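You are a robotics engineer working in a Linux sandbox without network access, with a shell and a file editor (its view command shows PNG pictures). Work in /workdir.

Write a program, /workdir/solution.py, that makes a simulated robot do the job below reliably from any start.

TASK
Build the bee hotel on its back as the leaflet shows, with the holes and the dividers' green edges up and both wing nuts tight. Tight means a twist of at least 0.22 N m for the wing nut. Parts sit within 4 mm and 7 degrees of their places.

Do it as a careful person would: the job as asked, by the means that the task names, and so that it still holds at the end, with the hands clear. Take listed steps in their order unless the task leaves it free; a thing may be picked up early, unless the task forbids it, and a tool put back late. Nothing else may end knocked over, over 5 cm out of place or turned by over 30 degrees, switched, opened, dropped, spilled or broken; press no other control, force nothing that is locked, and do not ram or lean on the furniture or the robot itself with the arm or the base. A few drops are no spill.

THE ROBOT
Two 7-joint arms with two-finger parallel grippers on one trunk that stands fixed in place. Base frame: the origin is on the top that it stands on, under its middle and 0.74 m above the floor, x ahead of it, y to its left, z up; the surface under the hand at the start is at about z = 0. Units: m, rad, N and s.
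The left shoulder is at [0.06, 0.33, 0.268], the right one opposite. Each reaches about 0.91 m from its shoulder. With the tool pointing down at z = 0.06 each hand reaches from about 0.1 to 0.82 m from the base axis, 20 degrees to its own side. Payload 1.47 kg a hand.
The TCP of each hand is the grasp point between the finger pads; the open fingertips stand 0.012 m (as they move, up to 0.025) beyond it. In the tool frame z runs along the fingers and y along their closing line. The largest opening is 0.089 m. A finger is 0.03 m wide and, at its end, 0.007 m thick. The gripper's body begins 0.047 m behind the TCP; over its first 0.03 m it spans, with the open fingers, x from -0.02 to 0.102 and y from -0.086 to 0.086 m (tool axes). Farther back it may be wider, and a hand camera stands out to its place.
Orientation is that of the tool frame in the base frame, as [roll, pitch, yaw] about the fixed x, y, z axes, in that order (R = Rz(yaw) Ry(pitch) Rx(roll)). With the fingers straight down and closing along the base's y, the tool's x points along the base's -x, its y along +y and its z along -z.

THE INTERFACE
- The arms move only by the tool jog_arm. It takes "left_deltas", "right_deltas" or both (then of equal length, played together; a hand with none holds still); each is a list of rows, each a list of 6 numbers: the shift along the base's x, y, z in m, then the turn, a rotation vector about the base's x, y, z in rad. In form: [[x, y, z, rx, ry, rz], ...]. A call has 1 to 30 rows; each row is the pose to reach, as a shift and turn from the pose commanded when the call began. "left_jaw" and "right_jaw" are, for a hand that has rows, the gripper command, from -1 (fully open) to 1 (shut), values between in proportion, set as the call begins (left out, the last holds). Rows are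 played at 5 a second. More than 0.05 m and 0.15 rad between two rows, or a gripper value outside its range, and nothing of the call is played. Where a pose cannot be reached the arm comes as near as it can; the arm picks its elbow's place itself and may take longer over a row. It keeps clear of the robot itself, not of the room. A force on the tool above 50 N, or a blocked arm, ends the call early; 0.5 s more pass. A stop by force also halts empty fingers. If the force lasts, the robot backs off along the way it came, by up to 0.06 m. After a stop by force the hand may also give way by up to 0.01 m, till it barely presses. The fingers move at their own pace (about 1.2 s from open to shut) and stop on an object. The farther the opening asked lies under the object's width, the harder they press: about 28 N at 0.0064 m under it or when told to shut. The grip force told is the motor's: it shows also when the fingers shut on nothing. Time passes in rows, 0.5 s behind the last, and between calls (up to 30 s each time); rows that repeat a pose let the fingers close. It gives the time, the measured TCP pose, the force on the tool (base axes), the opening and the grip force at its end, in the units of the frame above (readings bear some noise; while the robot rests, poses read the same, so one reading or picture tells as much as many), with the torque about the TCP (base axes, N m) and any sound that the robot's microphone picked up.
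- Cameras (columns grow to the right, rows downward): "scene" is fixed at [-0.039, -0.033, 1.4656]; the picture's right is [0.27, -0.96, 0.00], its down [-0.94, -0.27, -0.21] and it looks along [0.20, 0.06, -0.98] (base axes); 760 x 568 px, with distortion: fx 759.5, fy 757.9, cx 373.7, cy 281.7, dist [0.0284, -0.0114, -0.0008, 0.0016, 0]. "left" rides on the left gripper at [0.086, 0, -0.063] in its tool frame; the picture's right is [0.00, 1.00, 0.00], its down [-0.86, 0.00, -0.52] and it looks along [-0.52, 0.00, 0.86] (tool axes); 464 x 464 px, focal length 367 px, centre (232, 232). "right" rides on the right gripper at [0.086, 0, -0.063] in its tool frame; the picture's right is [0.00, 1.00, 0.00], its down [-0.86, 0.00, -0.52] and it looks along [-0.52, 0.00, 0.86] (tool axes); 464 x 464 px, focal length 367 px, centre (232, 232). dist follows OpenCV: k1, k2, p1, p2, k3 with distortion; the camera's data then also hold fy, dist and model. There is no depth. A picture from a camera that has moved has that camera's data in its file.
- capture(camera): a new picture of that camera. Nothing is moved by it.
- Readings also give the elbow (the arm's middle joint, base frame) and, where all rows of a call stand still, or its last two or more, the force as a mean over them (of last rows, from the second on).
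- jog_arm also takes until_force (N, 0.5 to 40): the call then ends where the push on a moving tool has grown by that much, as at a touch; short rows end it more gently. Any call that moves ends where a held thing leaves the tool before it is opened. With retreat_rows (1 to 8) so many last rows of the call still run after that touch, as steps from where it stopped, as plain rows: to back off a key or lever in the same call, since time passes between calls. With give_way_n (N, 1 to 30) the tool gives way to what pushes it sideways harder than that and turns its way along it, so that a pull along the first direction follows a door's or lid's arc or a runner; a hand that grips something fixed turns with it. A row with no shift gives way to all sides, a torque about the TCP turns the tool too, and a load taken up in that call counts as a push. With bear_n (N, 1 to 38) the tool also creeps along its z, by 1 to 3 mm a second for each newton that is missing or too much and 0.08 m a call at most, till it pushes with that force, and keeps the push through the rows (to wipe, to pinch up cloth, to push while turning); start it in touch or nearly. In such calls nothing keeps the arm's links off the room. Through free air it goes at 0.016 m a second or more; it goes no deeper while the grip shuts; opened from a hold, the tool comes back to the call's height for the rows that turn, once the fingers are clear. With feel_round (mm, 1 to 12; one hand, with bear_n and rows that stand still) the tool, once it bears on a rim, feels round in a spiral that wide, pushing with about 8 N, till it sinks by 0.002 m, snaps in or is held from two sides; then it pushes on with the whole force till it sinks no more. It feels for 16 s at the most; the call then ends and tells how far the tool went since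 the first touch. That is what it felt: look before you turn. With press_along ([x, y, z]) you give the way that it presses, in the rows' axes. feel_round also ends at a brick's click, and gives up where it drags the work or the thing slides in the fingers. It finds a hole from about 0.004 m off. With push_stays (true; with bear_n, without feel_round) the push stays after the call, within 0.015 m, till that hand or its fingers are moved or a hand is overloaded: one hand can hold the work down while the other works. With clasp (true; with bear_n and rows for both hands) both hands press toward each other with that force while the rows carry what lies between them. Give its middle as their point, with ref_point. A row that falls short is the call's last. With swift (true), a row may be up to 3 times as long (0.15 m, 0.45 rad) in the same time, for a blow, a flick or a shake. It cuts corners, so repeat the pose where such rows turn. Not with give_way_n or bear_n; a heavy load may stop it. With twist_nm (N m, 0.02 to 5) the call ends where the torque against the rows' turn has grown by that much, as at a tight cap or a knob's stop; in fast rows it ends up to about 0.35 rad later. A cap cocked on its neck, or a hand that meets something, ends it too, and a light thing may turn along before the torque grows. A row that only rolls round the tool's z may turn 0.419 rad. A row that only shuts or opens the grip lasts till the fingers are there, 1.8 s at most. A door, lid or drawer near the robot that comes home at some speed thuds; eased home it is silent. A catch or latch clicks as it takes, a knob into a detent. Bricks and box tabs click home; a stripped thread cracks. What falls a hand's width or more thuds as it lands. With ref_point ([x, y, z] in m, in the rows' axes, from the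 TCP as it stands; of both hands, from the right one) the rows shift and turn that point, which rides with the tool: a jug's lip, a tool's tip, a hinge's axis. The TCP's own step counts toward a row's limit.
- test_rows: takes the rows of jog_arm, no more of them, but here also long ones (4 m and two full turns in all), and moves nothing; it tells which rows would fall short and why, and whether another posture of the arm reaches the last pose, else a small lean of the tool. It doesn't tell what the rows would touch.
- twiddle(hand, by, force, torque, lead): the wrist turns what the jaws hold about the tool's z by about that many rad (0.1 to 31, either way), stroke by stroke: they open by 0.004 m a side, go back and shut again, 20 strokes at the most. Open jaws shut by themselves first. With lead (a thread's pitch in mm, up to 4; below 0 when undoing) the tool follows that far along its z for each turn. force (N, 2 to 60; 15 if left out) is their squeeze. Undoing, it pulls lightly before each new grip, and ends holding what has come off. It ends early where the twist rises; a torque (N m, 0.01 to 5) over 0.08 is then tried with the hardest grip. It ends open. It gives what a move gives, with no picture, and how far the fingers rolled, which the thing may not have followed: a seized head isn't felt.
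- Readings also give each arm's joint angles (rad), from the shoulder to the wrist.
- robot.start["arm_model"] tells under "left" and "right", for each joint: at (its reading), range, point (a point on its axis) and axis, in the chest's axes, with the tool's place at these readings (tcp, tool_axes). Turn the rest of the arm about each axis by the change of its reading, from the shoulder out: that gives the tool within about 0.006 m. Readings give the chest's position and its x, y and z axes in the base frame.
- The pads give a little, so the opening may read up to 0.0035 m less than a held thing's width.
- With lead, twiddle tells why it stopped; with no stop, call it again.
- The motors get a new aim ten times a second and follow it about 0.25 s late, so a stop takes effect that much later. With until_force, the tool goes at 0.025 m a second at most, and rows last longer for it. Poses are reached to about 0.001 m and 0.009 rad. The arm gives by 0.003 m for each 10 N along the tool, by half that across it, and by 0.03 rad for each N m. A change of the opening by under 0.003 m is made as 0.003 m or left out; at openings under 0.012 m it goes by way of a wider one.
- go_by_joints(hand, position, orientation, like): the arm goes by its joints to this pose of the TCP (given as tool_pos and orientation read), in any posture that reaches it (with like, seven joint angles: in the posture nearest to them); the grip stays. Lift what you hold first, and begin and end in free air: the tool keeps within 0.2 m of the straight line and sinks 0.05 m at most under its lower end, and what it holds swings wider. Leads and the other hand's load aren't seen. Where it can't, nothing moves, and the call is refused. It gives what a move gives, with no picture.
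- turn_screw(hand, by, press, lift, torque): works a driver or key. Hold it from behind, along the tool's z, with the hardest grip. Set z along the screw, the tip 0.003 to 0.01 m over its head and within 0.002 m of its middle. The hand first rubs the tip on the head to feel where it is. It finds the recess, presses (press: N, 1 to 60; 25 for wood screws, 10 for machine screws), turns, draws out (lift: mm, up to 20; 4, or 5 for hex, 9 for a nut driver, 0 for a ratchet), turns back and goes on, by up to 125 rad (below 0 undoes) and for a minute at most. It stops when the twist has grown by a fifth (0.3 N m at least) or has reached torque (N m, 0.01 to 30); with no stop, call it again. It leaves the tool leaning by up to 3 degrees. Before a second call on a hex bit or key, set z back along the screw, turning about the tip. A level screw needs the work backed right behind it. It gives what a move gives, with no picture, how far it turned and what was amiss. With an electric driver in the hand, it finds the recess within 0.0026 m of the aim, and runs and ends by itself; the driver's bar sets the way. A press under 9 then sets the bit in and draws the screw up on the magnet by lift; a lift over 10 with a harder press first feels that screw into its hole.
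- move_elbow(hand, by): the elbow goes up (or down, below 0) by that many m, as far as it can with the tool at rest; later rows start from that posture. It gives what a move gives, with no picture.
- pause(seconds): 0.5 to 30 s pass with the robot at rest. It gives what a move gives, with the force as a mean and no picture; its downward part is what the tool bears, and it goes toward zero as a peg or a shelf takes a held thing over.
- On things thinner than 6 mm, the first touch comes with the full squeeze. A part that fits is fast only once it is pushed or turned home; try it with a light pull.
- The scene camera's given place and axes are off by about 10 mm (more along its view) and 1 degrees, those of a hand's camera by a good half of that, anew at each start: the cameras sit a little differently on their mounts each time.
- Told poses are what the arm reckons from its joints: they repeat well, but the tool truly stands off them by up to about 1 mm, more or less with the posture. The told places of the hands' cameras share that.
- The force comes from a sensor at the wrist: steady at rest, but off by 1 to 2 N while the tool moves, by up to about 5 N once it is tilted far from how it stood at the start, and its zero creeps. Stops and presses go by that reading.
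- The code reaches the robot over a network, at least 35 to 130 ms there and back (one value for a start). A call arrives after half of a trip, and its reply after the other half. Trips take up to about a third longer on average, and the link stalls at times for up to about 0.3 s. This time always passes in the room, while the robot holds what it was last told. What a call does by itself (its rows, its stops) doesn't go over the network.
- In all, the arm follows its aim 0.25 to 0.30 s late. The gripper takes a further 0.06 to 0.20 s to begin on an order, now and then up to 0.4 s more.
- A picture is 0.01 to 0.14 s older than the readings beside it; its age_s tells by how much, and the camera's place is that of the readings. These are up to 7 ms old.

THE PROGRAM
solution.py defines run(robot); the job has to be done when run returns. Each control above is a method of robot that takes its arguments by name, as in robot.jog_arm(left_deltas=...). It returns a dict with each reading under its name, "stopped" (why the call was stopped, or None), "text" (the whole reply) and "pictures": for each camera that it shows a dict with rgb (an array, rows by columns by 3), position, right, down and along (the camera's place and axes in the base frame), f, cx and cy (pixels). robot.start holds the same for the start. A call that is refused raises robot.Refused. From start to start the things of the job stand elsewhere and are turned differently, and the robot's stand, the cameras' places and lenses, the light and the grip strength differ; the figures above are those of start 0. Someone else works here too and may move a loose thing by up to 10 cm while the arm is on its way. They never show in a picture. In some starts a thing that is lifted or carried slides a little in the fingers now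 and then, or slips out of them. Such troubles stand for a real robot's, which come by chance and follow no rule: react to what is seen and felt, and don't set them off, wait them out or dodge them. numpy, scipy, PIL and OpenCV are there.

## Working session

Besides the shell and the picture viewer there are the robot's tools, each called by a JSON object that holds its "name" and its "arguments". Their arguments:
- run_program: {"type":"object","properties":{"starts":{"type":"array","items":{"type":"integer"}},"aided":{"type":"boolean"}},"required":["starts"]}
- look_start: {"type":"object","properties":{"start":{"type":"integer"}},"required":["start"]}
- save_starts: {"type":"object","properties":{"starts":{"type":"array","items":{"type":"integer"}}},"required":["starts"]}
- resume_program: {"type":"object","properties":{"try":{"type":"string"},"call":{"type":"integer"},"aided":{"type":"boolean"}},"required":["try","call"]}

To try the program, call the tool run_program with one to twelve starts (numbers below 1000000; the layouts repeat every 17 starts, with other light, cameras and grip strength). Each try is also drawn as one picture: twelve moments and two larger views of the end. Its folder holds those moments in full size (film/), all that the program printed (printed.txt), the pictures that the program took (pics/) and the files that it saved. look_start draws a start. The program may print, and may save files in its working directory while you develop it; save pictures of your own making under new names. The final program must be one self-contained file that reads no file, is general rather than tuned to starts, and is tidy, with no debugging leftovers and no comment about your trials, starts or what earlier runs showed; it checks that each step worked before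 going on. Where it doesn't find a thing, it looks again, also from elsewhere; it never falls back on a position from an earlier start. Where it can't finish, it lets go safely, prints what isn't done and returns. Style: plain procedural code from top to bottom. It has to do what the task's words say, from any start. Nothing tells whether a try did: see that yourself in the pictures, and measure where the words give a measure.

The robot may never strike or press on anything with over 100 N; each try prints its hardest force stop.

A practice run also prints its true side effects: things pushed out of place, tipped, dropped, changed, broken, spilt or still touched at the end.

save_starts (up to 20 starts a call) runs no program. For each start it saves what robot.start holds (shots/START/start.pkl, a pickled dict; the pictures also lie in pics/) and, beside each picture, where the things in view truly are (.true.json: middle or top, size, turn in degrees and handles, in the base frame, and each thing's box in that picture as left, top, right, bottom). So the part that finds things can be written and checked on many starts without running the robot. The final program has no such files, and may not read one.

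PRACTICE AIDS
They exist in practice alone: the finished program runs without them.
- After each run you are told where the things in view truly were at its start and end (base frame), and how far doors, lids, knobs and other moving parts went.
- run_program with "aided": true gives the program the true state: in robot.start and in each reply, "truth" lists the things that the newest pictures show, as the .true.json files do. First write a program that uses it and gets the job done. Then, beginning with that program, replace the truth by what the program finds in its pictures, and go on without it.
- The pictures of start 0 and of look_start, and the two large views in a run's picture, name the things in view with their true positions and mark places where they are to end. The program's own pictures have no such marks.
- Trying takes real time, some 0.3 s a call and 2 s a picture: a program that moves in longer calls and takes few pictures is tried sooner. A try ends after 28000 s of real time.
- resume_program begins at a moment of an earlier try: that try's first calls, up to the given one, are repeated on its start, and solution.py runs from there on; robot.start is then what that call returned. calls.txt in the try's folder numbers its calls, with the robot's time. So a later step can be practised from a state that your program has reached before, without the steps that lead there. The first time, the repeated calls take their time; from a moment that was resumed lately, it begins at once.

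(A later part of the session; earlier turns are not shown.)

```bash
cd /workdir; cat src/00_head.py src/10_shapes.py src/20_vision.py src/25_find.py
```

```text
"""Build the bee hotel: dividers, blocks, logs, cane bundles, mesh guard and two wing nuts.

Lengths are in metres and angles in radians. A pose is a 4 x 4 matrix in the base frame.
"""
import cv2
import numpy as np
from scipy.optimize import least_squares
from scipy.spatial.transform import Rotation
import pickle, time, traceback  #DEV

PI = np.pi
MM = 0.001
HANDS = ('left', 'right')
SHOULDER = {'left': np.array([0.06, 0.33, 0.268]), 'right': np.array([0.06, -0.33, 0.268])}
SIDE = {'left': 1, 'right': -1}
OTHER = {'left': 'right', 'right': 'left'}
FULL_OPENING = 0.0888
CAMERA = np.array([[0, -0.855931, -0.51709, 0.0862], [1, 0, 0, 0], [0, -0.51709, 0.855931, -0.0625], [0, 0, 0, 1]])

state = {}


class Trouble(Exception):
    """A step didn't work out."""


class Refusal(Trouble):
    """The robot didn't take a call."""


class Lost(Trouble):
    """There is no use in trying again."""


def log(*a):  #DEV
    a = [np.round(x, 4) if isinstance(x, (np.ndarray, float, np.floating)) else x for x in a]  #DEV
    if 'reading' not in state or state.get('offline'):  #DEV
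        return print(*a) if state.get('verbose') else None  #DEV
    with open('log.txt', 'a') as f:  #DEV
        print('%d %.0fs' % (state.get('calls', 0), state['reading']['time']), *a, file=f)  #DEV


# ---------------------------------------------------------------- poses

def wrap(angle, period=2 * PI):
    return (angle + period / 2) % period - period / 2


def norm(v):
    return float(np.linalg.norm(v))


def rigid(position=(0, 0, 0), turn=(0, 0, 0)):
    pose = np.eye(4)
    pose[:3, :3] = Rotation.from_rotvec(turn).as_matrix()
    pose[:3, 3] = position
    return pose


def flat(x, y, yaw, z=0.0):
    return rigid((x, y, z), (0, 0, yaw))


def inverse(pose):
    return np.linalg.inv(pose)


def apply(pose, points):
    return np.asarray(points) @ pose[:3, :3].T + pose[:3, 3]


def yaw_of(pose):
    return float(np.arctan2(pose[1, 0], pose[0, 0]))


def turn_of(pose):
    return Rotation.from_matrix(pose[:3, :3]).as_rotvec()


def shifted(pose, shift):
    return rigid(shift) @ pose


def at_height(pose, z):
    return shifted(pose, (0, 0, z - pose[2, 3]))


def tool_pose(position, heading, tilt=0.0):
    """Fingers down with the camera on the heading's side; a tilt swings the fingers that way."""
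    return rigid(position, (0, 0, heading)) @ rigid(turn=(PI, 0, 0)) @ rigid(turn=(0, tilt, 0))


def lean_and_heading(pose):
    """Split a tool's orientation into a lean from the vertical and a heading."""
    axis = np.cross([0, 0, -1.0], pose[:3, 2])
    lean = axis * np.arctan2(norm(axis), -pose[2, 2]) / max(norm(axis), 1e-9)
    return lean, yaw_of(rigid(turn=-lean) @ pose)


def azimuth(hand, position):
    return float(np.arctan2(position[1] - SHOULDER[hand][1], position[0] - SHOULDER[hand][0]))


def radius(hand, position):
    return norm(np.asarray(position)[:2] - SHOULDER[hand][:2])


# ---------------------------------------------------------------- the parts' shapes (given in mm)

def prism(outline, bottom, top):
    """A convex upright solid as planes; inside, every plane gives a value below zero."""
    outline = np.array(outline, float) * MM
    along = np.roll(outline, -1, 0) - outline
    normals = np.c_[along[:, 1], -along[:, 0]] / np.linalg.norm(along, axis=1)[:, None]
    normals *= np.sign(np.sum(normals * (outline - outline.mean(0)), 1))[:, None]
    sides = np.c_[normals, np.zeros(len(normals)), -np.sum(normals * outline, 1)]
    return np.vstack([sides, [0, 0, 1, -top * MM], [0, 0, -1, bottom * MM]])


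def rectangle(x0, x1, y0, y1):
    return [(x0, y0), (x1, y0), (x1, y1), (x0, y1)]


def circle(x, y, r, count=16):
    return [(x + r * np.cos(a), y + r * np.sin(a)) for a in np.arange(count) * 2 * PI / count]


def ring(r, count):
    return circle(0, 0, r, count)


def box(x0, x1, y0, y1, z0, z1):
    return prism(rectangle(x0, x1, y0, y1), z0, z1)


def loop(outline, z):
    return [((*a, z), (*b, z)) for a, b in zip(outline, outline[1:] + outline[:1])]


def uprights(outline, z0, z1):
    return [((*a, z0), (*a, z1)) for a in outline]


def make_shape(solids, lines, spacing=3.0):
    """Solids that hide things, and points with tangents along the edges that show in a picture."""
    points, tangents = [], []
    for a, b in np.array(lines, float):
        count = max(1, int(norm(b - a) / spacing))
        points.append(a + np.outer((np.arange(count) + 0.5) / count, b - a))
        tangents.append(np.tile((b - a) / norm(b - a), (count, 1)))
    return {'solids': solids, 'points': np.vstack(points) * MM, 'tangents': np.vstack(tangents)}


def placed(solids, pose):
    return [planes @ inverse(pose) for planes in solids]


def fingertip(width):
    """How far the fingers reach beyond the TCP; they swing on links as they shut."""
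    return -0.0298 + np.sqrt(0.055 ** 2 - (width / 2 - 0.009) ** 2)


def finger_solids(width):
    half, tip = width / 2 / MM, fingertip(width) / MM
    return [box(-17.5, 17.5, s * (half - 1.0), s * (half + thick), tip - 90, end)
            for s in (1, -1) for thick, end in ((11, tip + 1.5), (34, tip - 22))]


RIM, FLOOR, STUD_X, STUD_TOP = 74 * MM, 8 * MM, 104 * MM, 105 * MM


def case_shape(inner_edges):
    """The case on its back. Its origin is on the table under the middle of the cells; y points to the roof."""
    rim = rectangle(-92.9, 92.9, -64.7, 64.7)
    solids = [box(-92.9, 92.9, 53, 64.7, 0, 74.4), box(-92.9, 92.9, -64.7, -53, 0, 74.4),
              prism([(-93, 65), (93, 65), (0, 117)], 0, 70.4)]
    lines = loop(rim, 74.4) + loop([(92.9, 57), rim[1], rim[0], (-92.9, 57)], 0)[:3] + uprights(rim[:2], 3, 71)
    lines += loop(circle(0, 87.5, 8.8, 20), 70.4)
    for s in (1, -1):
        post = rectangle(s * 92.9, s * 114.9, -13.9, 13.9)
        roof = [(0, 127.5), (s * 110.2, 65.8), (s * 105.8, 57.8), (0, 117)]
        solids += [box(s * 81, s * 92.9, -64.7, 64.7, 0, 74.4), prism(post, 0, 80.2), prism(roof, 0, 82.1),
                   prism(circle(s * 104, 0, 3.3, 8), 0, 104.4)]
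        lines += loop(post, 80.2) + uprights(post[1:3], 3, 77) + loop(circle(s * 104, 0, 3.3, 10), 104.4)
        lines += loop(roof, 82.1)[:3] + loop(roof, 0)[:2] + uprights(roof[1:3], 3, 80)
        lines.append(((s * 5, 114.2, 70.4), (s * 85, 69.4, 70.4)))
        if inner_edges:
            lines += [((a, s * 53, 73.8), (b, s * 53, 73.8)) for a, b in ((-77, -34), (-22, 22), (34, 77))]
            lines += [((s * 81.1, a, 73.8), (s * 81.1, b, 73.8)) for a, b in ((-49, -6), (6, 49))]
            lines += uprights([(s * 81.1, 4.1), (s * 81.1, -4.1)] + [(x, s * 53) for x in (-32, -23.7, 23.7, 32)], 20, 68)
    return make_shape(solids, lines)


def fingers_shape(width):
    """The lower and the far edge of each finger pad, in the tool's frame."""
    tip = fingertip(width) / MM - 0.9
    return make_shape([], [edge for y in (width / 2 / MM, -width / 2 / MM) for edge in
                           (((-11, y, tip), (11, y, tip)), ((-14.5, y, tip - 3), (-14.5, y, tip - 17)))], 1.0)


def divider_shape(strips):
    """The green strips on top; their short ends count several times."""
    outlines = [loop(rectangle(a, b, -3.05, 3.05), 66) for a, b in strips]
    return make_shape([], [edge for outline in outlines for edge in outline[0::2] + 4 * outline[1::2]], 1.5)


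def flat_divider_shape(half, slots):
    """A divider on its face, with its green edge toward y."""
    outlines = [rectangle(-half, half, -33, 33)] + slots
    lines = [edge for outline in outlines for edge in loop(outline, 6)] + [((-half, 29, 6), (half, 29, 6))]
    return make_shape([], lines)


def insert_shape(centres, r):
    """The holes in the top; the outer edges are rounded and show less exactly."""
    return make_shape([], [edge for x, y in centres for edge in loop(circle(x, y, r, 8), 65)])


def joined(*shapes):
    return {'solids': [solid for shape in shapes for solid in shape['solids']],
            **{key: np.vstack([shape[key] for shape in shapes]) for key in ('points', 'tangents')}}


def plain_shape(outline, levels=(0, 65)):
    """An insert by its outer edges; a round one has none along its sides."""
    lines = [edge for z in levels for edge in loop(outline, z)] + (uprights(outline, 2, 63) if len(outline) == 4 else [])
    return make_shape([prism(outline, 0, 65)], lines, 2.0)


def lying_shape(outline):
    """An insert on its side, with its holes toward x. From above, a round one is bounded by its flanks."""
    shape = plain_shape(outline)
    if len(outline) > 4:
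        flanks = uprights([(0, 23.5), (0, -23.5)], 2, 63)
        shape = make_shape([prism(ring(21, 16), 0, 65)], loop(outline, 65) + loop(outline, 0) + flanks, 2.0)
    return moved_shape(shape, LYING_INSERT)


def guard_shape():
    solids = [box(-115, 115, -10, 10, 5, 17.5)]
    lines = loop(BAR, 19.5) + loop(FRAME, 5.5) + loop(WINDOW, 5.5)
    for s in (1, -1):
        solids += [box(-91, 91, s * 54, s * 65, 0, 5.5), box(s * 81.5, s * 91, -65, 65, 0, 5.5)]
        lines += 2 * loop(circle(s * 104, 0, 4.7, 12), 18)
    return make_shape(solids, lines)


def nut_side_shape():
    """The outline of a wing nut's wings, which lie along x."""
    lines = [((s * a[0], 1, a[1]), (s * b[0], 1, b[1])) for s in (1, -1) for a, b in zip(WING, WING[1:])]
    return make_shape([prism(ring(6.3, 12), 0, 11)], lines, 1.0)


def nut_top_shape():
    """What shines on a wing nut from above: the top of its hub and the tops of its wings."""
    lines = loop(ring(6.92, 24), 10) + loop(ring(4.21, 16), 10)
    for s in (1, -1):
        lines += [((s * 11, y, 19.8), (s * 16, y, 20.4)) for y in (1.47, -1.47)]
        lines += [((s * 17.9, -1.4, 19), (s * 17.9, 1.4, 19))]
    return make_shape([], lines, 1.0)


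def nut_base_shape():
    """What shines on a wing nut that balances on its wings: its base and the roots of the wings."""
    lines = loop(ring(8.3, 24), 21) + loop(ring(3.7, 16), 21)
    for s in (1, -1):
        lines += 2 * [((s * 9, y, 18), (s * 13, y, 16.6)) for y in (1.47, -1.47)]
    return make_shape([prism(ring(7.5, 12), 15, 20.5)], lines, 1.0)


def moved_shape(shape, pose):
    return {'solids': placed(shape['solids'], pose), 'points': apply(pose, shape['points']),
            'tangents': shape['tangents'] @ pose[:3, :3].T}


EMPTY_CASE, FILLED_CASE = case_shape(True), case_shape(False)
BAR, FRAME, WINDOW = rectangle(-115, 115, -10, 10), rectangle(-91, 91, -65, 65), rectangle(-81.4, 81.4, -53.7, 53.7)
LONG_STRIPS, SHORT_STRIPS = [(-84.2, -33.3), (-22.8, 22.8), (33.3, 84.2)], [(-56, 56)]
PLATES = {'long divider': (84.2, [rectangle(x - 3.2, x + 3.2, 0, 33) for x in (-28, 28)]),
          'short divider': (56, [rectangle(-3.2, 3.2, -33, 0)])}
ROUND, SQUARE = ring(23.5, 16), rectangle(-23.5, 23.5, -23.5, 23.5)
OUTLINES = {'block': SQUARE, 'log': ROUND, 'cane bundle': ROUND}
LYING_INSERT = rigid((-32.5 * MM, 0, 23.5 * MM), (0, PI / 2, 0))
BLOCK_HOLES = [(x, y) for x in (-13.45, 0, 13.45) for y in (-13.45, 0, 13.45)]
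LOG_HOLES = [(0, 0)] + ring(12.17, 6)
CANES = [(0, 0)] + ring(9.37, 6) + ring(18.53, 12)
WING = [(8.6, 3.0), (13.1, 4.4), (18.9, 13.3), (18.3, 19.3), (16, 21.1), (11, 20.4), (7, 12.5)]
LYING_NUTS = {name: rigid((0, 0, height * MM), turn) @ rigid((0, 10.5 * MM, 0), (PI / 2, 0, 0)) for name, height, turn in
              (('lying nut', 8, (0, 0, 0)), ('nut on both wings', 6.5, (0.56, 0, 0)),
               ('nut on its left wing', 8, (0, 0.35, 0)), ('nut on its right wing', 8, (0, -0.35, 0)))}
ROOF = [(0, 128.5), (111, 66), (105, 57), (0, 116), (-105, 57), (-111, 66)]
NUT_OUTLINE = np.array([(s * x, 0, z) for s in (1, -1) for x, z in ([(8, 0)] + WING)[::s]]) * MM


def kind_of(shape, size, period, channel, level, pixel, turns, pattern, least, foot=0, bulk=None):
    """size: length, width and height. period: the turn after which it looks the same. foot: the height it stands at.
    pattern: outlines, seen from above at the given level, with the value that the channel has inside them.
    least: the match of the pattern and the share of edges from which on it counts as seen."""
    x, y, z = size[0] / 2, size[1] / 2, size[2]
    hull = make_shape([], loop(rectangle(-x, x, -y, y), 0) + loop(rectangle(-x, x, -y, y), z), 10)['points']
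    return {'shape': shape, 'hull': hull, 'height': z * MM, 'period': period, 'channel': channel, 'level': level * MM,
            'pixel': pixel, 'turns': turns, 'pattern': pattern, 'least': least, 'foot': foot * MM,
            'bulk': [box(-x, x, -y, y, 0, z)] if bulk is None else bulk}


def holes(centres, r, value=0):
    return [(circle(x, y, r), value) for x, y in centres]


KINDS = {
    'case': kind_of(FILLED_CASE, (230, 130, 105), 2 * PI, 'red', 78, 4, 60,
                    [(rectangle(-125, 125, -65, 145), 0), (ROOF, 1)], (0.6, 0.7),
                    bulk=FILLED_CASE['solids'] + [box(-93, 93, -65, 65, 0, 74)]),
    'leaflet': kind_of(None, (430, 210, 275), 2 * PI, 'paper', 0, 5, 120,
                       [(rectangle(-240, 240, -30, 20), 0), (rectangle(-213, 213, 0, 20), 1)], (0.6, 0),
                       bulk=[np.vstack([box(-215, 215, -5, 210, 0, 275), [0, -0.81, 0.587, -0.008]])]),
    'guard': kind_of(guard_shape(), (230, 130, 20), PI, 'green', 9, 3, 36,
                     [(rectangle(-125, 125, -78, 78), 0), (FRAME, 1), (WINDOW, 0), (BAR, 1)], (0.65, 0.6),
                     bulk=guard_shape()['solids'] + [prism(BAR, 5, 20)]),
    'long divider': kind_of(divider_shape(LONG_STRIPS), (168, 6, 66), PI, 'green', 66, 2, 72,
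                            [(rectangle(-100, 100, -13, 13), 0)] + [(rectangle(*s, -4, 4), 1) for s in LONG_STRIPS],
                            (0.83, 0.6), foot=6),
    'short divider': kind_of(divider_shape(SHORT_STRIPS), (112, 6, 66), PI, 'green', 66, 2, 72,
                             [(rectangle(-84, 84, -13, 13), 0), (rectangle(-56, 56, -4, 4), 1)], (0.86, 0.6), foot=6),
    **{'flat ' + name: kind_of(flat_divider_shape(half, slots), (2 * half, 66, 6), 2 * PI, 'wood', 6, 2.5, 72,
                               [(rectangle(-half - 12, half + 12, -45, 45), 0), (rectangle(-half, half, -33, 29), 1)]
                               + [(slot, 0) for slot in slots], (0.6, 0.75))
       for name, (half, slots) in PLATES.items()},
    'block': kind_of(insert_shape(BLOCK_HOLES, 3.47), (47, 47, 65), PI / 2, 'light', 65, 1.25, 12,
                     [(ring(22.8, 24), 1)] + holes(BLOCK_HOLES, 3.5), (0.6, 0.87)),
    'log': kind_of(insert_shape(LOG_HOLES, 3.78), (40, 40, 65), PI / 3, 'light', 65, 1.25, 8,
                   [(ring(24, 24), 0), (ring(21.3, 24), 1)] + holes(LOG_HOLES, 3.8), (0.6, 0.87),
                   bulk=[prism(ROUND, 0, 65)]),
    'cane bundle': kind_of(insert_shape(CANES, 3.09), (40, 40, 65), PI / 3, 'light', 65, 1.25, 12,
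                           [(ring(22, 24), 0.5)] + holes(CANES, 4.7, 1) + holes(CANES, 3), (0.45, 0.87),
                           bulk=[prism(ROUND, 0, 65)]),
    'standing nut': kind_of(nut_top_shape(), (38, 16, 21), PI, 'metal', 10, 1.0, 1,
                            [(ring(11, 24), 0), (ring(6.9, 24), 1), (ring(4.2, 24), 0)], (0.5, 0.75)),
< truncated lines 339-479 >
...= amounts
    return pose @ rigid(change[:3], change[3:])


def search_pose(view, shape, pose, ranges, blockers=()):
    """Try a grid of small changes, given as {axis: (reach, step)}, and keep the one whose edges match best."""
    outline = edge_profiles(view, shape, pose, 0, blockers)
    if outline is None:
        return pose
    steps = [np.arange(-round(reach / step), round(reach / step) + 1) * step for reach, step in ranges.values()]
    grid = np.zeros((np.prod([len(step) for step in steps]), 6))
    grid[:, list(ranges)] = np.stack(np.meshgrid(*steps), -1).reshape(-1, len(ranges))
    dx, dy = (cv2.Sobel(view['image'], cv2.CV_32F, *order) / 8 for order in ((1, 0), (0, 1)))
    power = np.sum(dx * dx + dy * dy, 2) + 1e-6
    weight = np.tanh(np.maximum(np.sqrt(power) - 3, 0) / 20) / power
    directions = np.dstack([np.sum(dx * dx - dy * dy, 2) * weight, np.sum(2 * dx * dy, 2) * weight])
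    step_in_pixels = ranges[0][1] * view['focal'] / norm(apply(pose, outline['points'].mean(0)) - camera_of(view)[:3, 3])
    directions = cv2.GaussianBlur(directions.astype(np.float32), (0, 0), max(0.8, 0.5 * step_in_pixels))
    x, y = outline['across'].T
    wanted, scores = np.c_[x * x - y * y, 2 * x * y], []
    for part in np.array_split(grid, len(grid) // 500 + 1):
        points = outline['points'] @ Rotation.from_rotvec(part[:, 3:]).as_matrix().transpose(0, 2, 1) + part[:, None, :3]
        scores.append(np.sum(sample(directions, project(view, apply(pose, points))) * wanted, (1, 2)))
    offset = np.sum((grid[:, list(ranges)] / [reach for reach, _ in ranges.values()]) ** 2, 1)
    return nudged(pose, range(6), grid[np.argmax(np.concatenate(scores) - 0.01 * offset)])


def fit_pose(view, shape, pose, axes, blockers=(), spans=(3, 2, 2), firm=()):
    """Refine the pose along the given axes, and a little along the firm ones. Also returns the share of points
    that lie on an edge."""
    scales = [0.004 if a < 3 else 0.08 for a in axes] + [0.0001 if a < 3 else 0.001 for a in firm]
    axes, share = list(axes) + list(firm), 0.0
    for span in spans:
        profile = edge_profiles(view, shape, pose, span, blockers)
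        if profile is None:
            return pose, 0.0
        weights = pick_edges(profile, span)['weight']
        change = robust_step(lambda change: edge_misses(profile, nudged(pose, axes, change)), weights, scales, span * 0.7)
        pose = nudged(pose, axes, change)
        share = float(np.sum(weights * (np.abs(edge_misses(profile, pose)) < 1.0)) / max(len(weights), 20))
    return pose, share


def calibrate_camera(views, case):
    """Find where the camera truly sits on its hand, from views of the case and of the open fingers."""
    if len(views) < 3:
        raise Trouble('the case cannot be seen from enough sides')
    hand = views[0]['hand']
    state['mount'][hand] = CAMERA
    fingers = fingers_shape(views[0]['width'])
    bare = [dict(view, tool=np.eye(4), width=None) for view in views]
    first = []
    for view in views:
        pose = search_pose(view, EMPTY_CASE, case, {0: (0.022, 0.002), 1: (0.022, 0.002), 2: (0.012, 0.004), 5: (0.06, 0.02)})
        pose, share = fit_pose(view, EMPTY_CASE, pose, range(6), spans=(4, 3, 2))
        if share > 0.55:
            first.append(pick_edges(edge_profiles(view, EMPTY_CASE, pose, 2, ()), 2))
    if len(first) < 3:
        raise Trouble('the case is not seen well enough to check the %s camera' % hand)
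    for softness, finger_span in ((20, 0), (6, 0), (2, 0), (2, 6), (2, 3), (1.5, 2)):
        on_case = first if softness > 2 else [pick_edges(edge_profiles(p['view'], EMPTY_CASE, case, 2, ()), 2) for p in first]
        on_fingers = [edge_profiles(view, fingers, np.eye(4), finger_span, ()) for view in bare if finger_span]
        on_fingers = [pick_edges(p, finger_span) for p in on_fingers if p is not None]
        slack = softness / max(finger_span, softness)

        def misses(change):
            mount = nudged(state['mount'][hand], range(6), change[:6])
            pose = nudged(case, (0, 1, 5), change[6:])
            return np.concatenate([edge_misses(p, pose, p['view']['tool'] @ mount) for p in on_case]
                                  + [edge_misses(p, np.eye(4), mount) * slack for p in on_fingers])

        weights = np.concatenate([p['weight'] for p in on_case] + [4 * p['weight'] for p in on_fingers])
        change = robust_step(misses, weights, [0.01] * 3 + [0.02] * 3 + [0.02, 0.02, 0.1], softness)
        state['mount'][hand] = nudged(state['mount'][hand], range(6), change[:6])
        case = nudged(case, (0, 1, 5), change[6:])
    return case


# ---------------------------------------------------------------- finding things

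def table_colour(view):
    """The colour of the bare table, which is darker than all that stands on it."""
    grid = np.stack(np.meshgrid(np.arange(0.05, 0.7, 0.008), np.arange(-0.58, 0.58, 0.008), [0.0]), -1).reshape(-1, 3)
    grid = grid[in_sight(view, grid)]
    if len(grid) < 50:
        return np.median(view['image'], (0, 1)) + 1
    colours = sample(view['image'], project(view, grid)[None])[0]
    order = np.argsort(colours.sum(1))
    return np.median(colours[order[len(order) // 10:len(order) * 4 // 10]], 0) + 1


def channel(view, name):
    """A picture of how red, green, light, papery, metallic or like wood each pixel is."""
    if 'balanced' not in view:
        table = table_colour(view)
        cast = state['cast'].get(view['hand'], table / table.mean())
        view['balanced'] = (view['image'] / cast / table.mean()).astype(np.float32)
    red, green, blue = cv2.split(view['balanced'])
    light = (red + green + blue) / 3
    redness, yellowness = (red - green) / (red + green + 0.3), (green - blue) / (green + blue + 0.3)
    colourless = np.clip((0.16 - np.hypot(redness, yellowness)) / 0.07, 0, 1)
    if name == 'red':
        return np.clip((redness - 0.5 * yellowness - 0.07) / 0.08, 0, 1)
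    if name == 'green':
        return np.clip((-redness - 0.03) / 0.06, 0, 1)
    if name == 'paper':
        return np.clip((light - 1.7) / 0.4, 0, 1) * colourless
    if name == 'metal':
        return np.clip((light - 1.25) / 0.6, 0, 1) * colourless
    if name == 'wood':
        return np.clip(np.maximum((redness + yellowness - 0.06) / 0.07, (light - 1.6) / 0.5), 0, 1)
    return light / 2


def edge_view(view, name, pose):
    """The picture in which this kind's edges show best. For dividers it is green against all else; the soft, dim
    edges of a fallen insert need more contrast and a coarser grain."""
    if name in DIVIDERS:
        cast = state['cast'][view['hand']]
        balanced = np.minimum(view['image'] / cast, 255 / cast.max())
        return dict(view, image=np.repeat(balanced[..., 1:2] - balanced[..., :1], 3, 2).astype(np.float32))
    if name in FALLEN_INSERTS:
        image = np.dstack([100 * np.log(channel(view, 'light') + 0.1), 40 * channel(view, 'wood')])
        size = int(len(image) * min(1, norm((camera_of(view) - pose)[:3, 3]) / 0.4))
        scale = size / len(image)
        return dict(view, image=cv2.resize(image, (size, size), interpolation=cv2.INTER_AREA),
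                    focal=view['focal'] * scale, centre=(view['centre'] + 0.5) * scale - 0.5)
    return view


def templates(kind):
    """The kind's pattern at each turn: (yaw, mask, values with a mean of zero and a length of one)."""
    if 'templates' not in kind:
        kind['templates'] = []
        half = int(max(norm(p) for p in kind['pattern'][0][0]) / kind['pixel']) + 1
        size = 2 * half + 1
        for yaw in np.arange(kind['turns']) * kind['period'] / kind['turns']:
            fine = np.zeros((4 * size, 4 * size, 2), np.float32)
            for outline, value in kind['pattern']:
                corners = np.array(outline) @ flat(0, 0, yaw)[:2, :2].T / kind['pixel']
                cv2.fillPoly(fine, [np.rint(((corners + half) * 4 + 1.5) * 16).astype(np.int32)], (1, value), shift=4)
            cover, values = cv2.split(cv2.resize(fine, (size, size), interpolation=cv2.INTER_AREA))
            mask = (cover > 0.9).astype(np.float32)
            values = cv2.GaussianBlur(values, (0, 0), 0.7) / (cv2.GaussianBlur(cover, (0, 0), 0.7) + 1e-6)
            values = (values - np.average(values, weights=mask)) * mask
            kind['templates'].append((yaw, mask, values / np.linalg.norm(values)))
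    return kind['templates']


def matches(view, name, near, reach, foot):
    """Poses at which the picture looks like this kind of thing from above, as (score, pose), the best first."""
    kind = KINDS[name]
    level, pixel = foot + kind['level'], kind['pixel'] * MM
    blur = max(0.3, 0.4 * pixel * view['focal'] / (camera_of(view)[2, 3] - level))
    picture = cv2.GaussianBlur(channel(view, kind['channel']), (0, 0), blur)
    margin = len(templates(kind)[0][1]) * pixel / 2
    centre, extent = ((0.38, 0), (0.42, 0.68)) if near is None else (near[:2], reach + margin)
    spots = on_level(view, np.argwhere(picture[::2, ::2] > 0.7)[:, ::-1] * 2, level)[:, :2]
    spots = spots[np.all(np.abs(spots - centre) < extent, 1)]
    if len(spots) < 6:
        return []
    xs, ys = (np.arange(low - margin, high + margin, pixel) for low, high in zip(spots.min(0), spots.max(0)))
    grid = np.stack(np.meshgrid(xs, ys, [level]), -1)[:, :, 0]
    coarse = grid[::4, ::4]
    seen = in_sight(view, coarse.reshape(-1, 3)).reshape(coarse.shape[:2]).astype(np.float32)
    plan = (sample(picture, project(view, grid)) * cv2.resize(seen, grid.shape[1::-1])).astype(np.float32)

    def correlate(a, b):
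        return cv2.filter2D(a, -1, b, borderType=cv2.BORDER_CONSTANT)

    best, yaws = np.full(plan.shape, -1.0), np.zeros(plan.shape)
    for yaw, mask, values in templates(kind):
        if yaw == 0 or len(kind['pattern'][0][0]) == 4:
            spread = correlate(plan * plan, mask) - correlate(plan, mask) ** 2 / mask.sum()
            spread = np.sqrt(np.maximum(spread, 0) + mask.sum() * 0.07 ** 2)
        score = correlate(plan, values) / spread
        yaws[score > best] = yaw
        best = np.maximum(best, score)
    if near is not None:
        best[np.linalg.norm(grid[..., :2] - centre, axis=2) > reach] = -1
    found = []
    while best.max() > kind['least'][0] and len(found) < 14:
        at = np.unravel_index(best.argmax(), best.shape)
        found.append((float(best[at]), flat(*grid[at][:2], yaws[at], foot)))
        best[np.linalg.norm(grid - grid[at], axis=2) < 0.028] = -1
    return found


def things(*names):
    return [thing for thing in state['things'] if thing['kind'] in names]


def bulk_of(some):
    return [solid for thing in some for solid in placed(KINDS[thing['kind']]['bulk'], thing['pose'])]


def forget(thing):
    state['things'] = [other for other in state['things'] if other is not thing]


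def locate(view, name, pose, reach, step, blockers=()):
    """The upright pose near this one that fits the picture best, and the share of edges that fit."""
    view, shape = edge_view(view, name, pose), KINDS[name]['shape']
    pose = search_pose(view, shape, pose, {0: (reach, step), 1: (reach, step), 5: (0.075, 0.015)}, blockers)
    return fit_pose(view, shape, pose, (0, 1, 5), blockers)


def recognise(view, name, near=None, reach=0.13, foot=None):
    """Things of this kind in the picture, as (share of edges, kind, pose): by their pattern and then by their edges."""
    kind, found = KINDS[name], []
    larger = {'case', 'leaflet', 'guard', 'long divider'} - {name} if foot is None and name != 'case' else ()
    screens = bulk_of(things(*larger))
    if name in NUTS + FALLEN_INSERTS:
        screens += state['rack'] + bulk_of(things('short divider', *INSERTS, *(FALLEN_INSERTS if name in NUTS else ())))
    for score, pose in matches(view, name, near, reach, kind['foot'] if foot is None else foot):
        if hidden(camera_of(view)[:3, 3], apply(pose, [(0, 0, kind['level'] - 3 * MM)]), screens)[0]:
            continue
        if name in DIVIDERS and state['rack'] and clearance([pose], np.zeros((1, 3)), state['rack']) > 0:
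            pose = at_height(pose, 0)
        step, count = kind['pixel'] * MM / 2, int(kind['period'] / kind['turns'] / 0.3)
        pose, share = max((locate(view, name, pose @ flat(0, 0, 0.15 * i), 8 * step, step, screens)
                           for i in range(-count, count + 1)), key=lambda result: result[1])
        log('     seen', name, score, share, pose[:2, 3], yaw_of(pose))  #DEV
        if share > kind['least'][1] and all(norm((pose - other)[:2, 3]) > 0.02 for _, _, other in found):
            found.append((share, name, pose))
    return found


def nearest_turn(pose, like, period):
    """The same place, turned by whole periods to be nearest to a known pose."""
    turn = yaw_of(inverse(pose) @ like)
    return pose @ flat(0, 0, turn - wrap(turn, period))


def note(view, names, near=None, reach=0.13):
    """Enter what the picture shows in the list of loose things. Returns the things that were seen."""
    seen = []
    found = [match for name in names for match in recognise(view, name, near, reach)]
    for _, name, pose in sorted(found, key=lambda match: -match[0] - 0.04 * (match[1] == 'lying nut') - (match[1] in INSERTS)):
        same = [thing for thing in things(*next((family for family in FAMILIES if name in family), [name]))
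                if name in ('case', 'guard', 'long divider') or norm((thing['pose'] - pose)[:2, 3]) < 0.025]
        if not same:
            same = [{'kind': name, 'pose': pose}]
            state['things'] += same
        if not any(thing is same[0] for thing in seen):
            same[0].update(kind=name, pose=nearest_turn(pose, same[0]['pose'], KINDS[name]['period']))
            seen.append(same[0])
    return seen


def note_leaflet(views):
    """The leaflet leans away from the robot; take the lower edge above which most paper is seen."""
    sheet = np.array([(x, 0.587 * s, 0.81 * s) for x in np.linspace(-0.2, 0.2, 21) for s in np.linspace(0.02, 0.3, 10)])
    beside = np.array([(x, 0.587 * s, 0.81 * s) for x in (-0.24, -0.23, 0.23, 0.24) for s in np.linspace(0.02, 0.3, 20)])
    papers = [channel(view, 'paper') for view in views]

    def paper_at(points):
        values = [sample(paper, project(view, points)[None])[0][in_sight(view, points)] for view, paper in zip(views, papers)]
        return np.concatenate(values + [[0]]).mean()

    poses = [pose for view in views for _, pose in matches(view, 'leaflet', np.array([0.55, 0]), 0.35, 0)
             if abs(wrap(yaw_of(pose) + PI / 2)) < 0.6]
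    scores = [paper_at(apply(pose, sheet)) - paper_at(apply(pose, beside)) for pose in poses]
    log('   leaflet', max(scores + [0]))  #DEV
    if poses and max(scores) > 0.2:
        state['things'] = [thing for thing in state['things'] if thing['kind'] != 'leaflet']
        state['things'].append({'kind': 'leaflet', 'pose': poses[int(np.argmax(scores))]})
```

```bash
cd /workdir; sed -n 228,260p src/10_shapes.py; sed -n 1,115p src/20_vision.py
```

```text
                           [(ring(22, 24), 0.5)] + holes(CANES, 4.7, 1) + holes(CANES, 3), (0.45, 0.87),
                           bulk=[prism(ROUND, 0, 65)]),
    'standing nut': kind_of(nut_top_shape(), (38, 16, 21), PI, 'metal', 10, 1.0, 1,
                            [(ring(11, 24), 0), (ring(6.9, 24), 1), (ring(4.2, 24), 0)], (0.5, 0.75)),
    'upturned nut': kind_of(nut_base_shape(), (38, 16, 21), PI, 'metal', 21, 1.0, 1,
                            [(ring(12, 24), 0), (ring(8.3, 24), 1), (ring(3.7, 24), 0)], (0.6, 0.85)),
    **{name: kind_of(moved_shape(nut_side_shape(), rest), (38, 22, 16), 2 * PI, 'metal', 8, 1.5, 30,
                     [(ring(27, 24), 0), (apply(rest, NUT_OUTLINE)[:, :2] / MM, 1)], (0.6, 0.85))
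       for name, rest in LYING_NUTS.items()},
    **{'lying ' + name: kind_of(lying_shape(outline), (65, 47, 47), PI, 'wood', 35, 2.5, 24,
                                [(rectangle(-45, 45, -36, 36), 0), (rectangle(-34, 34, -25, 25), 1)], (0.55, 0.58))
       for name, outline in OUTLINES.items()},
    **{'upturned ' + name: kind_of(plain_shape(outline), (47, 47, 65), PI / 2, 'wood', 55, 2.5, 12 if name == 'block' else 1,
                                   [(np.multiply(outline, 1.55), 0), (np.multiply(outline, 1.06), 1)], (0.55, 0.58),
                                   bulk=[prism(outline, 0, 65)])
       for name, outline in (('block', SQUARE), ('log', ROUND))},
}
DIVIDERS, INSERTS = ('long divider', 'short divider'), ('block', 'log', 'cane bundle')
LYING_INSERTS, UPTURNED_INSERTS = ('lying block', 'lying log', 'lying cane bundle'), ('upturned block', 'upturned log')
FLAT_DIVIDERS = ('flat long divider', 'flat short divider')
FALLEN_INSERTS = LYING_INSERTS + UPTURNED_INSERTS
NUTS = ('standing nut', 'upturned nut', *LYING_NUTS)
FAMILIES = (NUTS, INSERTS + FALLEN_INSERTS)
RESTS = {**LYING_NUTS, **{name: LYING_INSERT for name in LYING_INSERTS},
         **{name: rigid((0, -33 * MM, 3 * MM), (-PI / 2, 0, 0)) for name in FLAT_DIVIDERS},
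         **{name: rigid((0, 0, KINDS[name]['height']), (PI, 0, 0)) for name in KINDS if 'upturned' in name}}
ATTITUDES = {name: tuple(other for other in KINDS if other.endswith(name)) for name in ('guard',) + DIVIDERS + INSERTS}
ATTITUDES['standing nut'] = NUTS


# ---------------------------------------------------------------- pictures

def make_view(picture, hand, tool, width):
    """A hand's picture with the tool's pose; the camera's axes are told more finely than the tool's."""
    left, _, right = np.linalg.svd(np.array([picture['right'], picture['down'], picture['along']]).T)
    tool = rigid(tool[:3, 3])
    tool[:3, :3] = left @ right @ CAMERA[:3, :3].T
    image = cv2.GaussianBlur(picture['rgb'].astype(np.float32), (0, 0), 0.6)
    return {'image': image, 'hand': hand, 'tool': tool, 'width': width,
            'focal': picture['f'], 'centre': np.array([picture['cx'], picture['cy']]) - 0.5}


def camera_of(view):
    return view['tool'] @ state['mount'][view['hand']]


def project(view, points, camera=None):
    seen = apply(inverse(camera_of(view) if camera is None else camera), points)
    return view['centre'] + view['focal'] * seen[..., :2] / np.maximum(seen[..., 2:], 0.005)


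def pixel_rays(view, pixels):
    camera = camera_of(view)
    pixels = (np.asarray(pixels, float) - view['centre']) / view['focal']
    return camera[:3, 3], np.concatenate([pixels, np.ones_like(pixels[..., :1])], -1) @ camera[:3, :3].T


def on_level(view, pixels, z):
    origin, rays = pixel_rays(view, pixels)
    return origin + rays * (z - origin[2]) / np.minimum(rays[..., 2:], -0.02)


def sample(image, pixels):
    pixels = np.asarray(pixels, np.float32)
    return cv2.remap(image, pixels[..., 0], pixels[..., 1], cv2.INTER_LINEAR, borderMode=cv2.BORDER_REPLICATE)


def hidden(origin, points, solids):
    """Which points lie behind one of the solids, as seen from the origin."""
    result = np.zeros(len(points), bool)
    for planes in solids:
        height = planes[:, :3] @ origin + planes[:, 3] + 0.2 * MM
        slope = (points - origin) @ planes[:, :3].T
        share = -height / np.where(np.abs(slope) < 1e-12, 1e-12, slope)
        enter = np.max(np.where(slope <= -1e-12, share, 0), 1)
        leave = np.min(np.where(slope > -1e-12, share, 1), 1)
        result |= enter < leave
    return result


def in_sight(view, points, solids=(), border=3):
    pixels = project(view, points)
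    size = np.array(view['image'].shape[1::-1])
    fingers = placed(finger_solids(view['width']), view['tool']) if view['width'] is not None else []
    inside = np.all((pixels > border) & (pixels < size - 1 - border), 1)
    return inside & ~hidden(camera_of(view)[:3, 3], points, fingers + list(solids))


# ---------------------------------------------------------------- fitting shapes to edges

def edge_profiles(view, shape, pose, span, blockers):
    """Edge strength across each visible edge of the shape, in half pixels up to span to both sides."""
    points = apply(pose, shape['points'])
    keep = in_sight(view, points, placed(shape['solids'], pose) + list(blockers))
    pixels = project(view, points)
    along = project(view, apply(pose, shape['points'] + shape['tangents'] * MM)) - pixels
    length = np.linalg.norm(along, axis=1)
    keep &= length > 0.3 * np.median(length)
    if keep.sum() < 4:
        return None
    pixels, along = pixels[keep], along[keep] / length[keep, None]
    across = along[:, ::-1] * [1, -1]
    offsets = np.arange(-2 * span - 2, 2 * span + 3) / 2
    grid = pixels[:, None] + across[:, None] * offsets[None, :, None]
    colours = sum(sample(view['image'], grid + along[:, None] * s) for s in (-1, 0, 1)) / 3
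    strength = np.linalg.norm(colours[:, 2:] - colours[:, :-2], axis=2)
    return {'view': view, 'index': np.flatnonzero(keep), 'points': shape['points'][keep], 'pixels': pixels,
            'across': across, 'offsets': offsets[1:-1], 'strength': strength}


def pick_edges(profile, span):
    """Take the strong edge nearest to where each point is expected."""
    strength, offsets = profile['strength'], profile['offsets'][1:-1]
    before, here, after = strength[:, :-2], strength[:, 1:-1], strength[:, 2:]
    merit = np.where((here >= before) & (here > after), here, 0) * np.exp(-(offsets / span) ** 2)
    rows, best = np.arange(len(here)), merit.argmax(1)
    before, here, after = before[rows, best], here[rows, best], after[rows, best]
    profile['miss'] = offsets[best] + 0.25 * (after - before) / np.maximum(2 * here - before - after, 1e-6)
    profile['weight'] = np.clip((here - 3) / 15, 0, 1) * (merit[rows, best] > 0)
    profile['target'] = np.sum(profile['pixels'] * profile['across'], 1) + profile['miss']
    return profile


def edge_misses(profile, pose, camera=None):
    pixels = project(profile['view'], apply(pose, profile['points']), camera)
    return np.sum(pixels * profile['across'], 1) - profile['target']


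def robust_step(misses, weights, scales, softness):
    """One robust least-squares solution; scales hold each unknown near zero."""
    count = len(scales)
    start = misses(np.zeros(count))
    slopes = np.stack([(misses(step * 1e-5) - start) / 1e-5 for step in np.eye(count)], 1)
    change = np.zeros(count)
    for _ in range(8):
        weight = weights / (1 + ((start + slopes @ change) / softness) ** 2) ** 2
        normal = slopes.T @ (slopes * weight[:, None]) + np.diag(1 / np.asarray(scales) ** 2)
        change = -np.linalg.solve(normal, slopes.T @ (weight * start))
    return change


def nudged(pose, axes, amounts):
    """The pose shifted along (0 to 2) and turned about (3 to 5) its own axes."""
    change = np.zeros(6)
    change[list(axes)] = amounts
```

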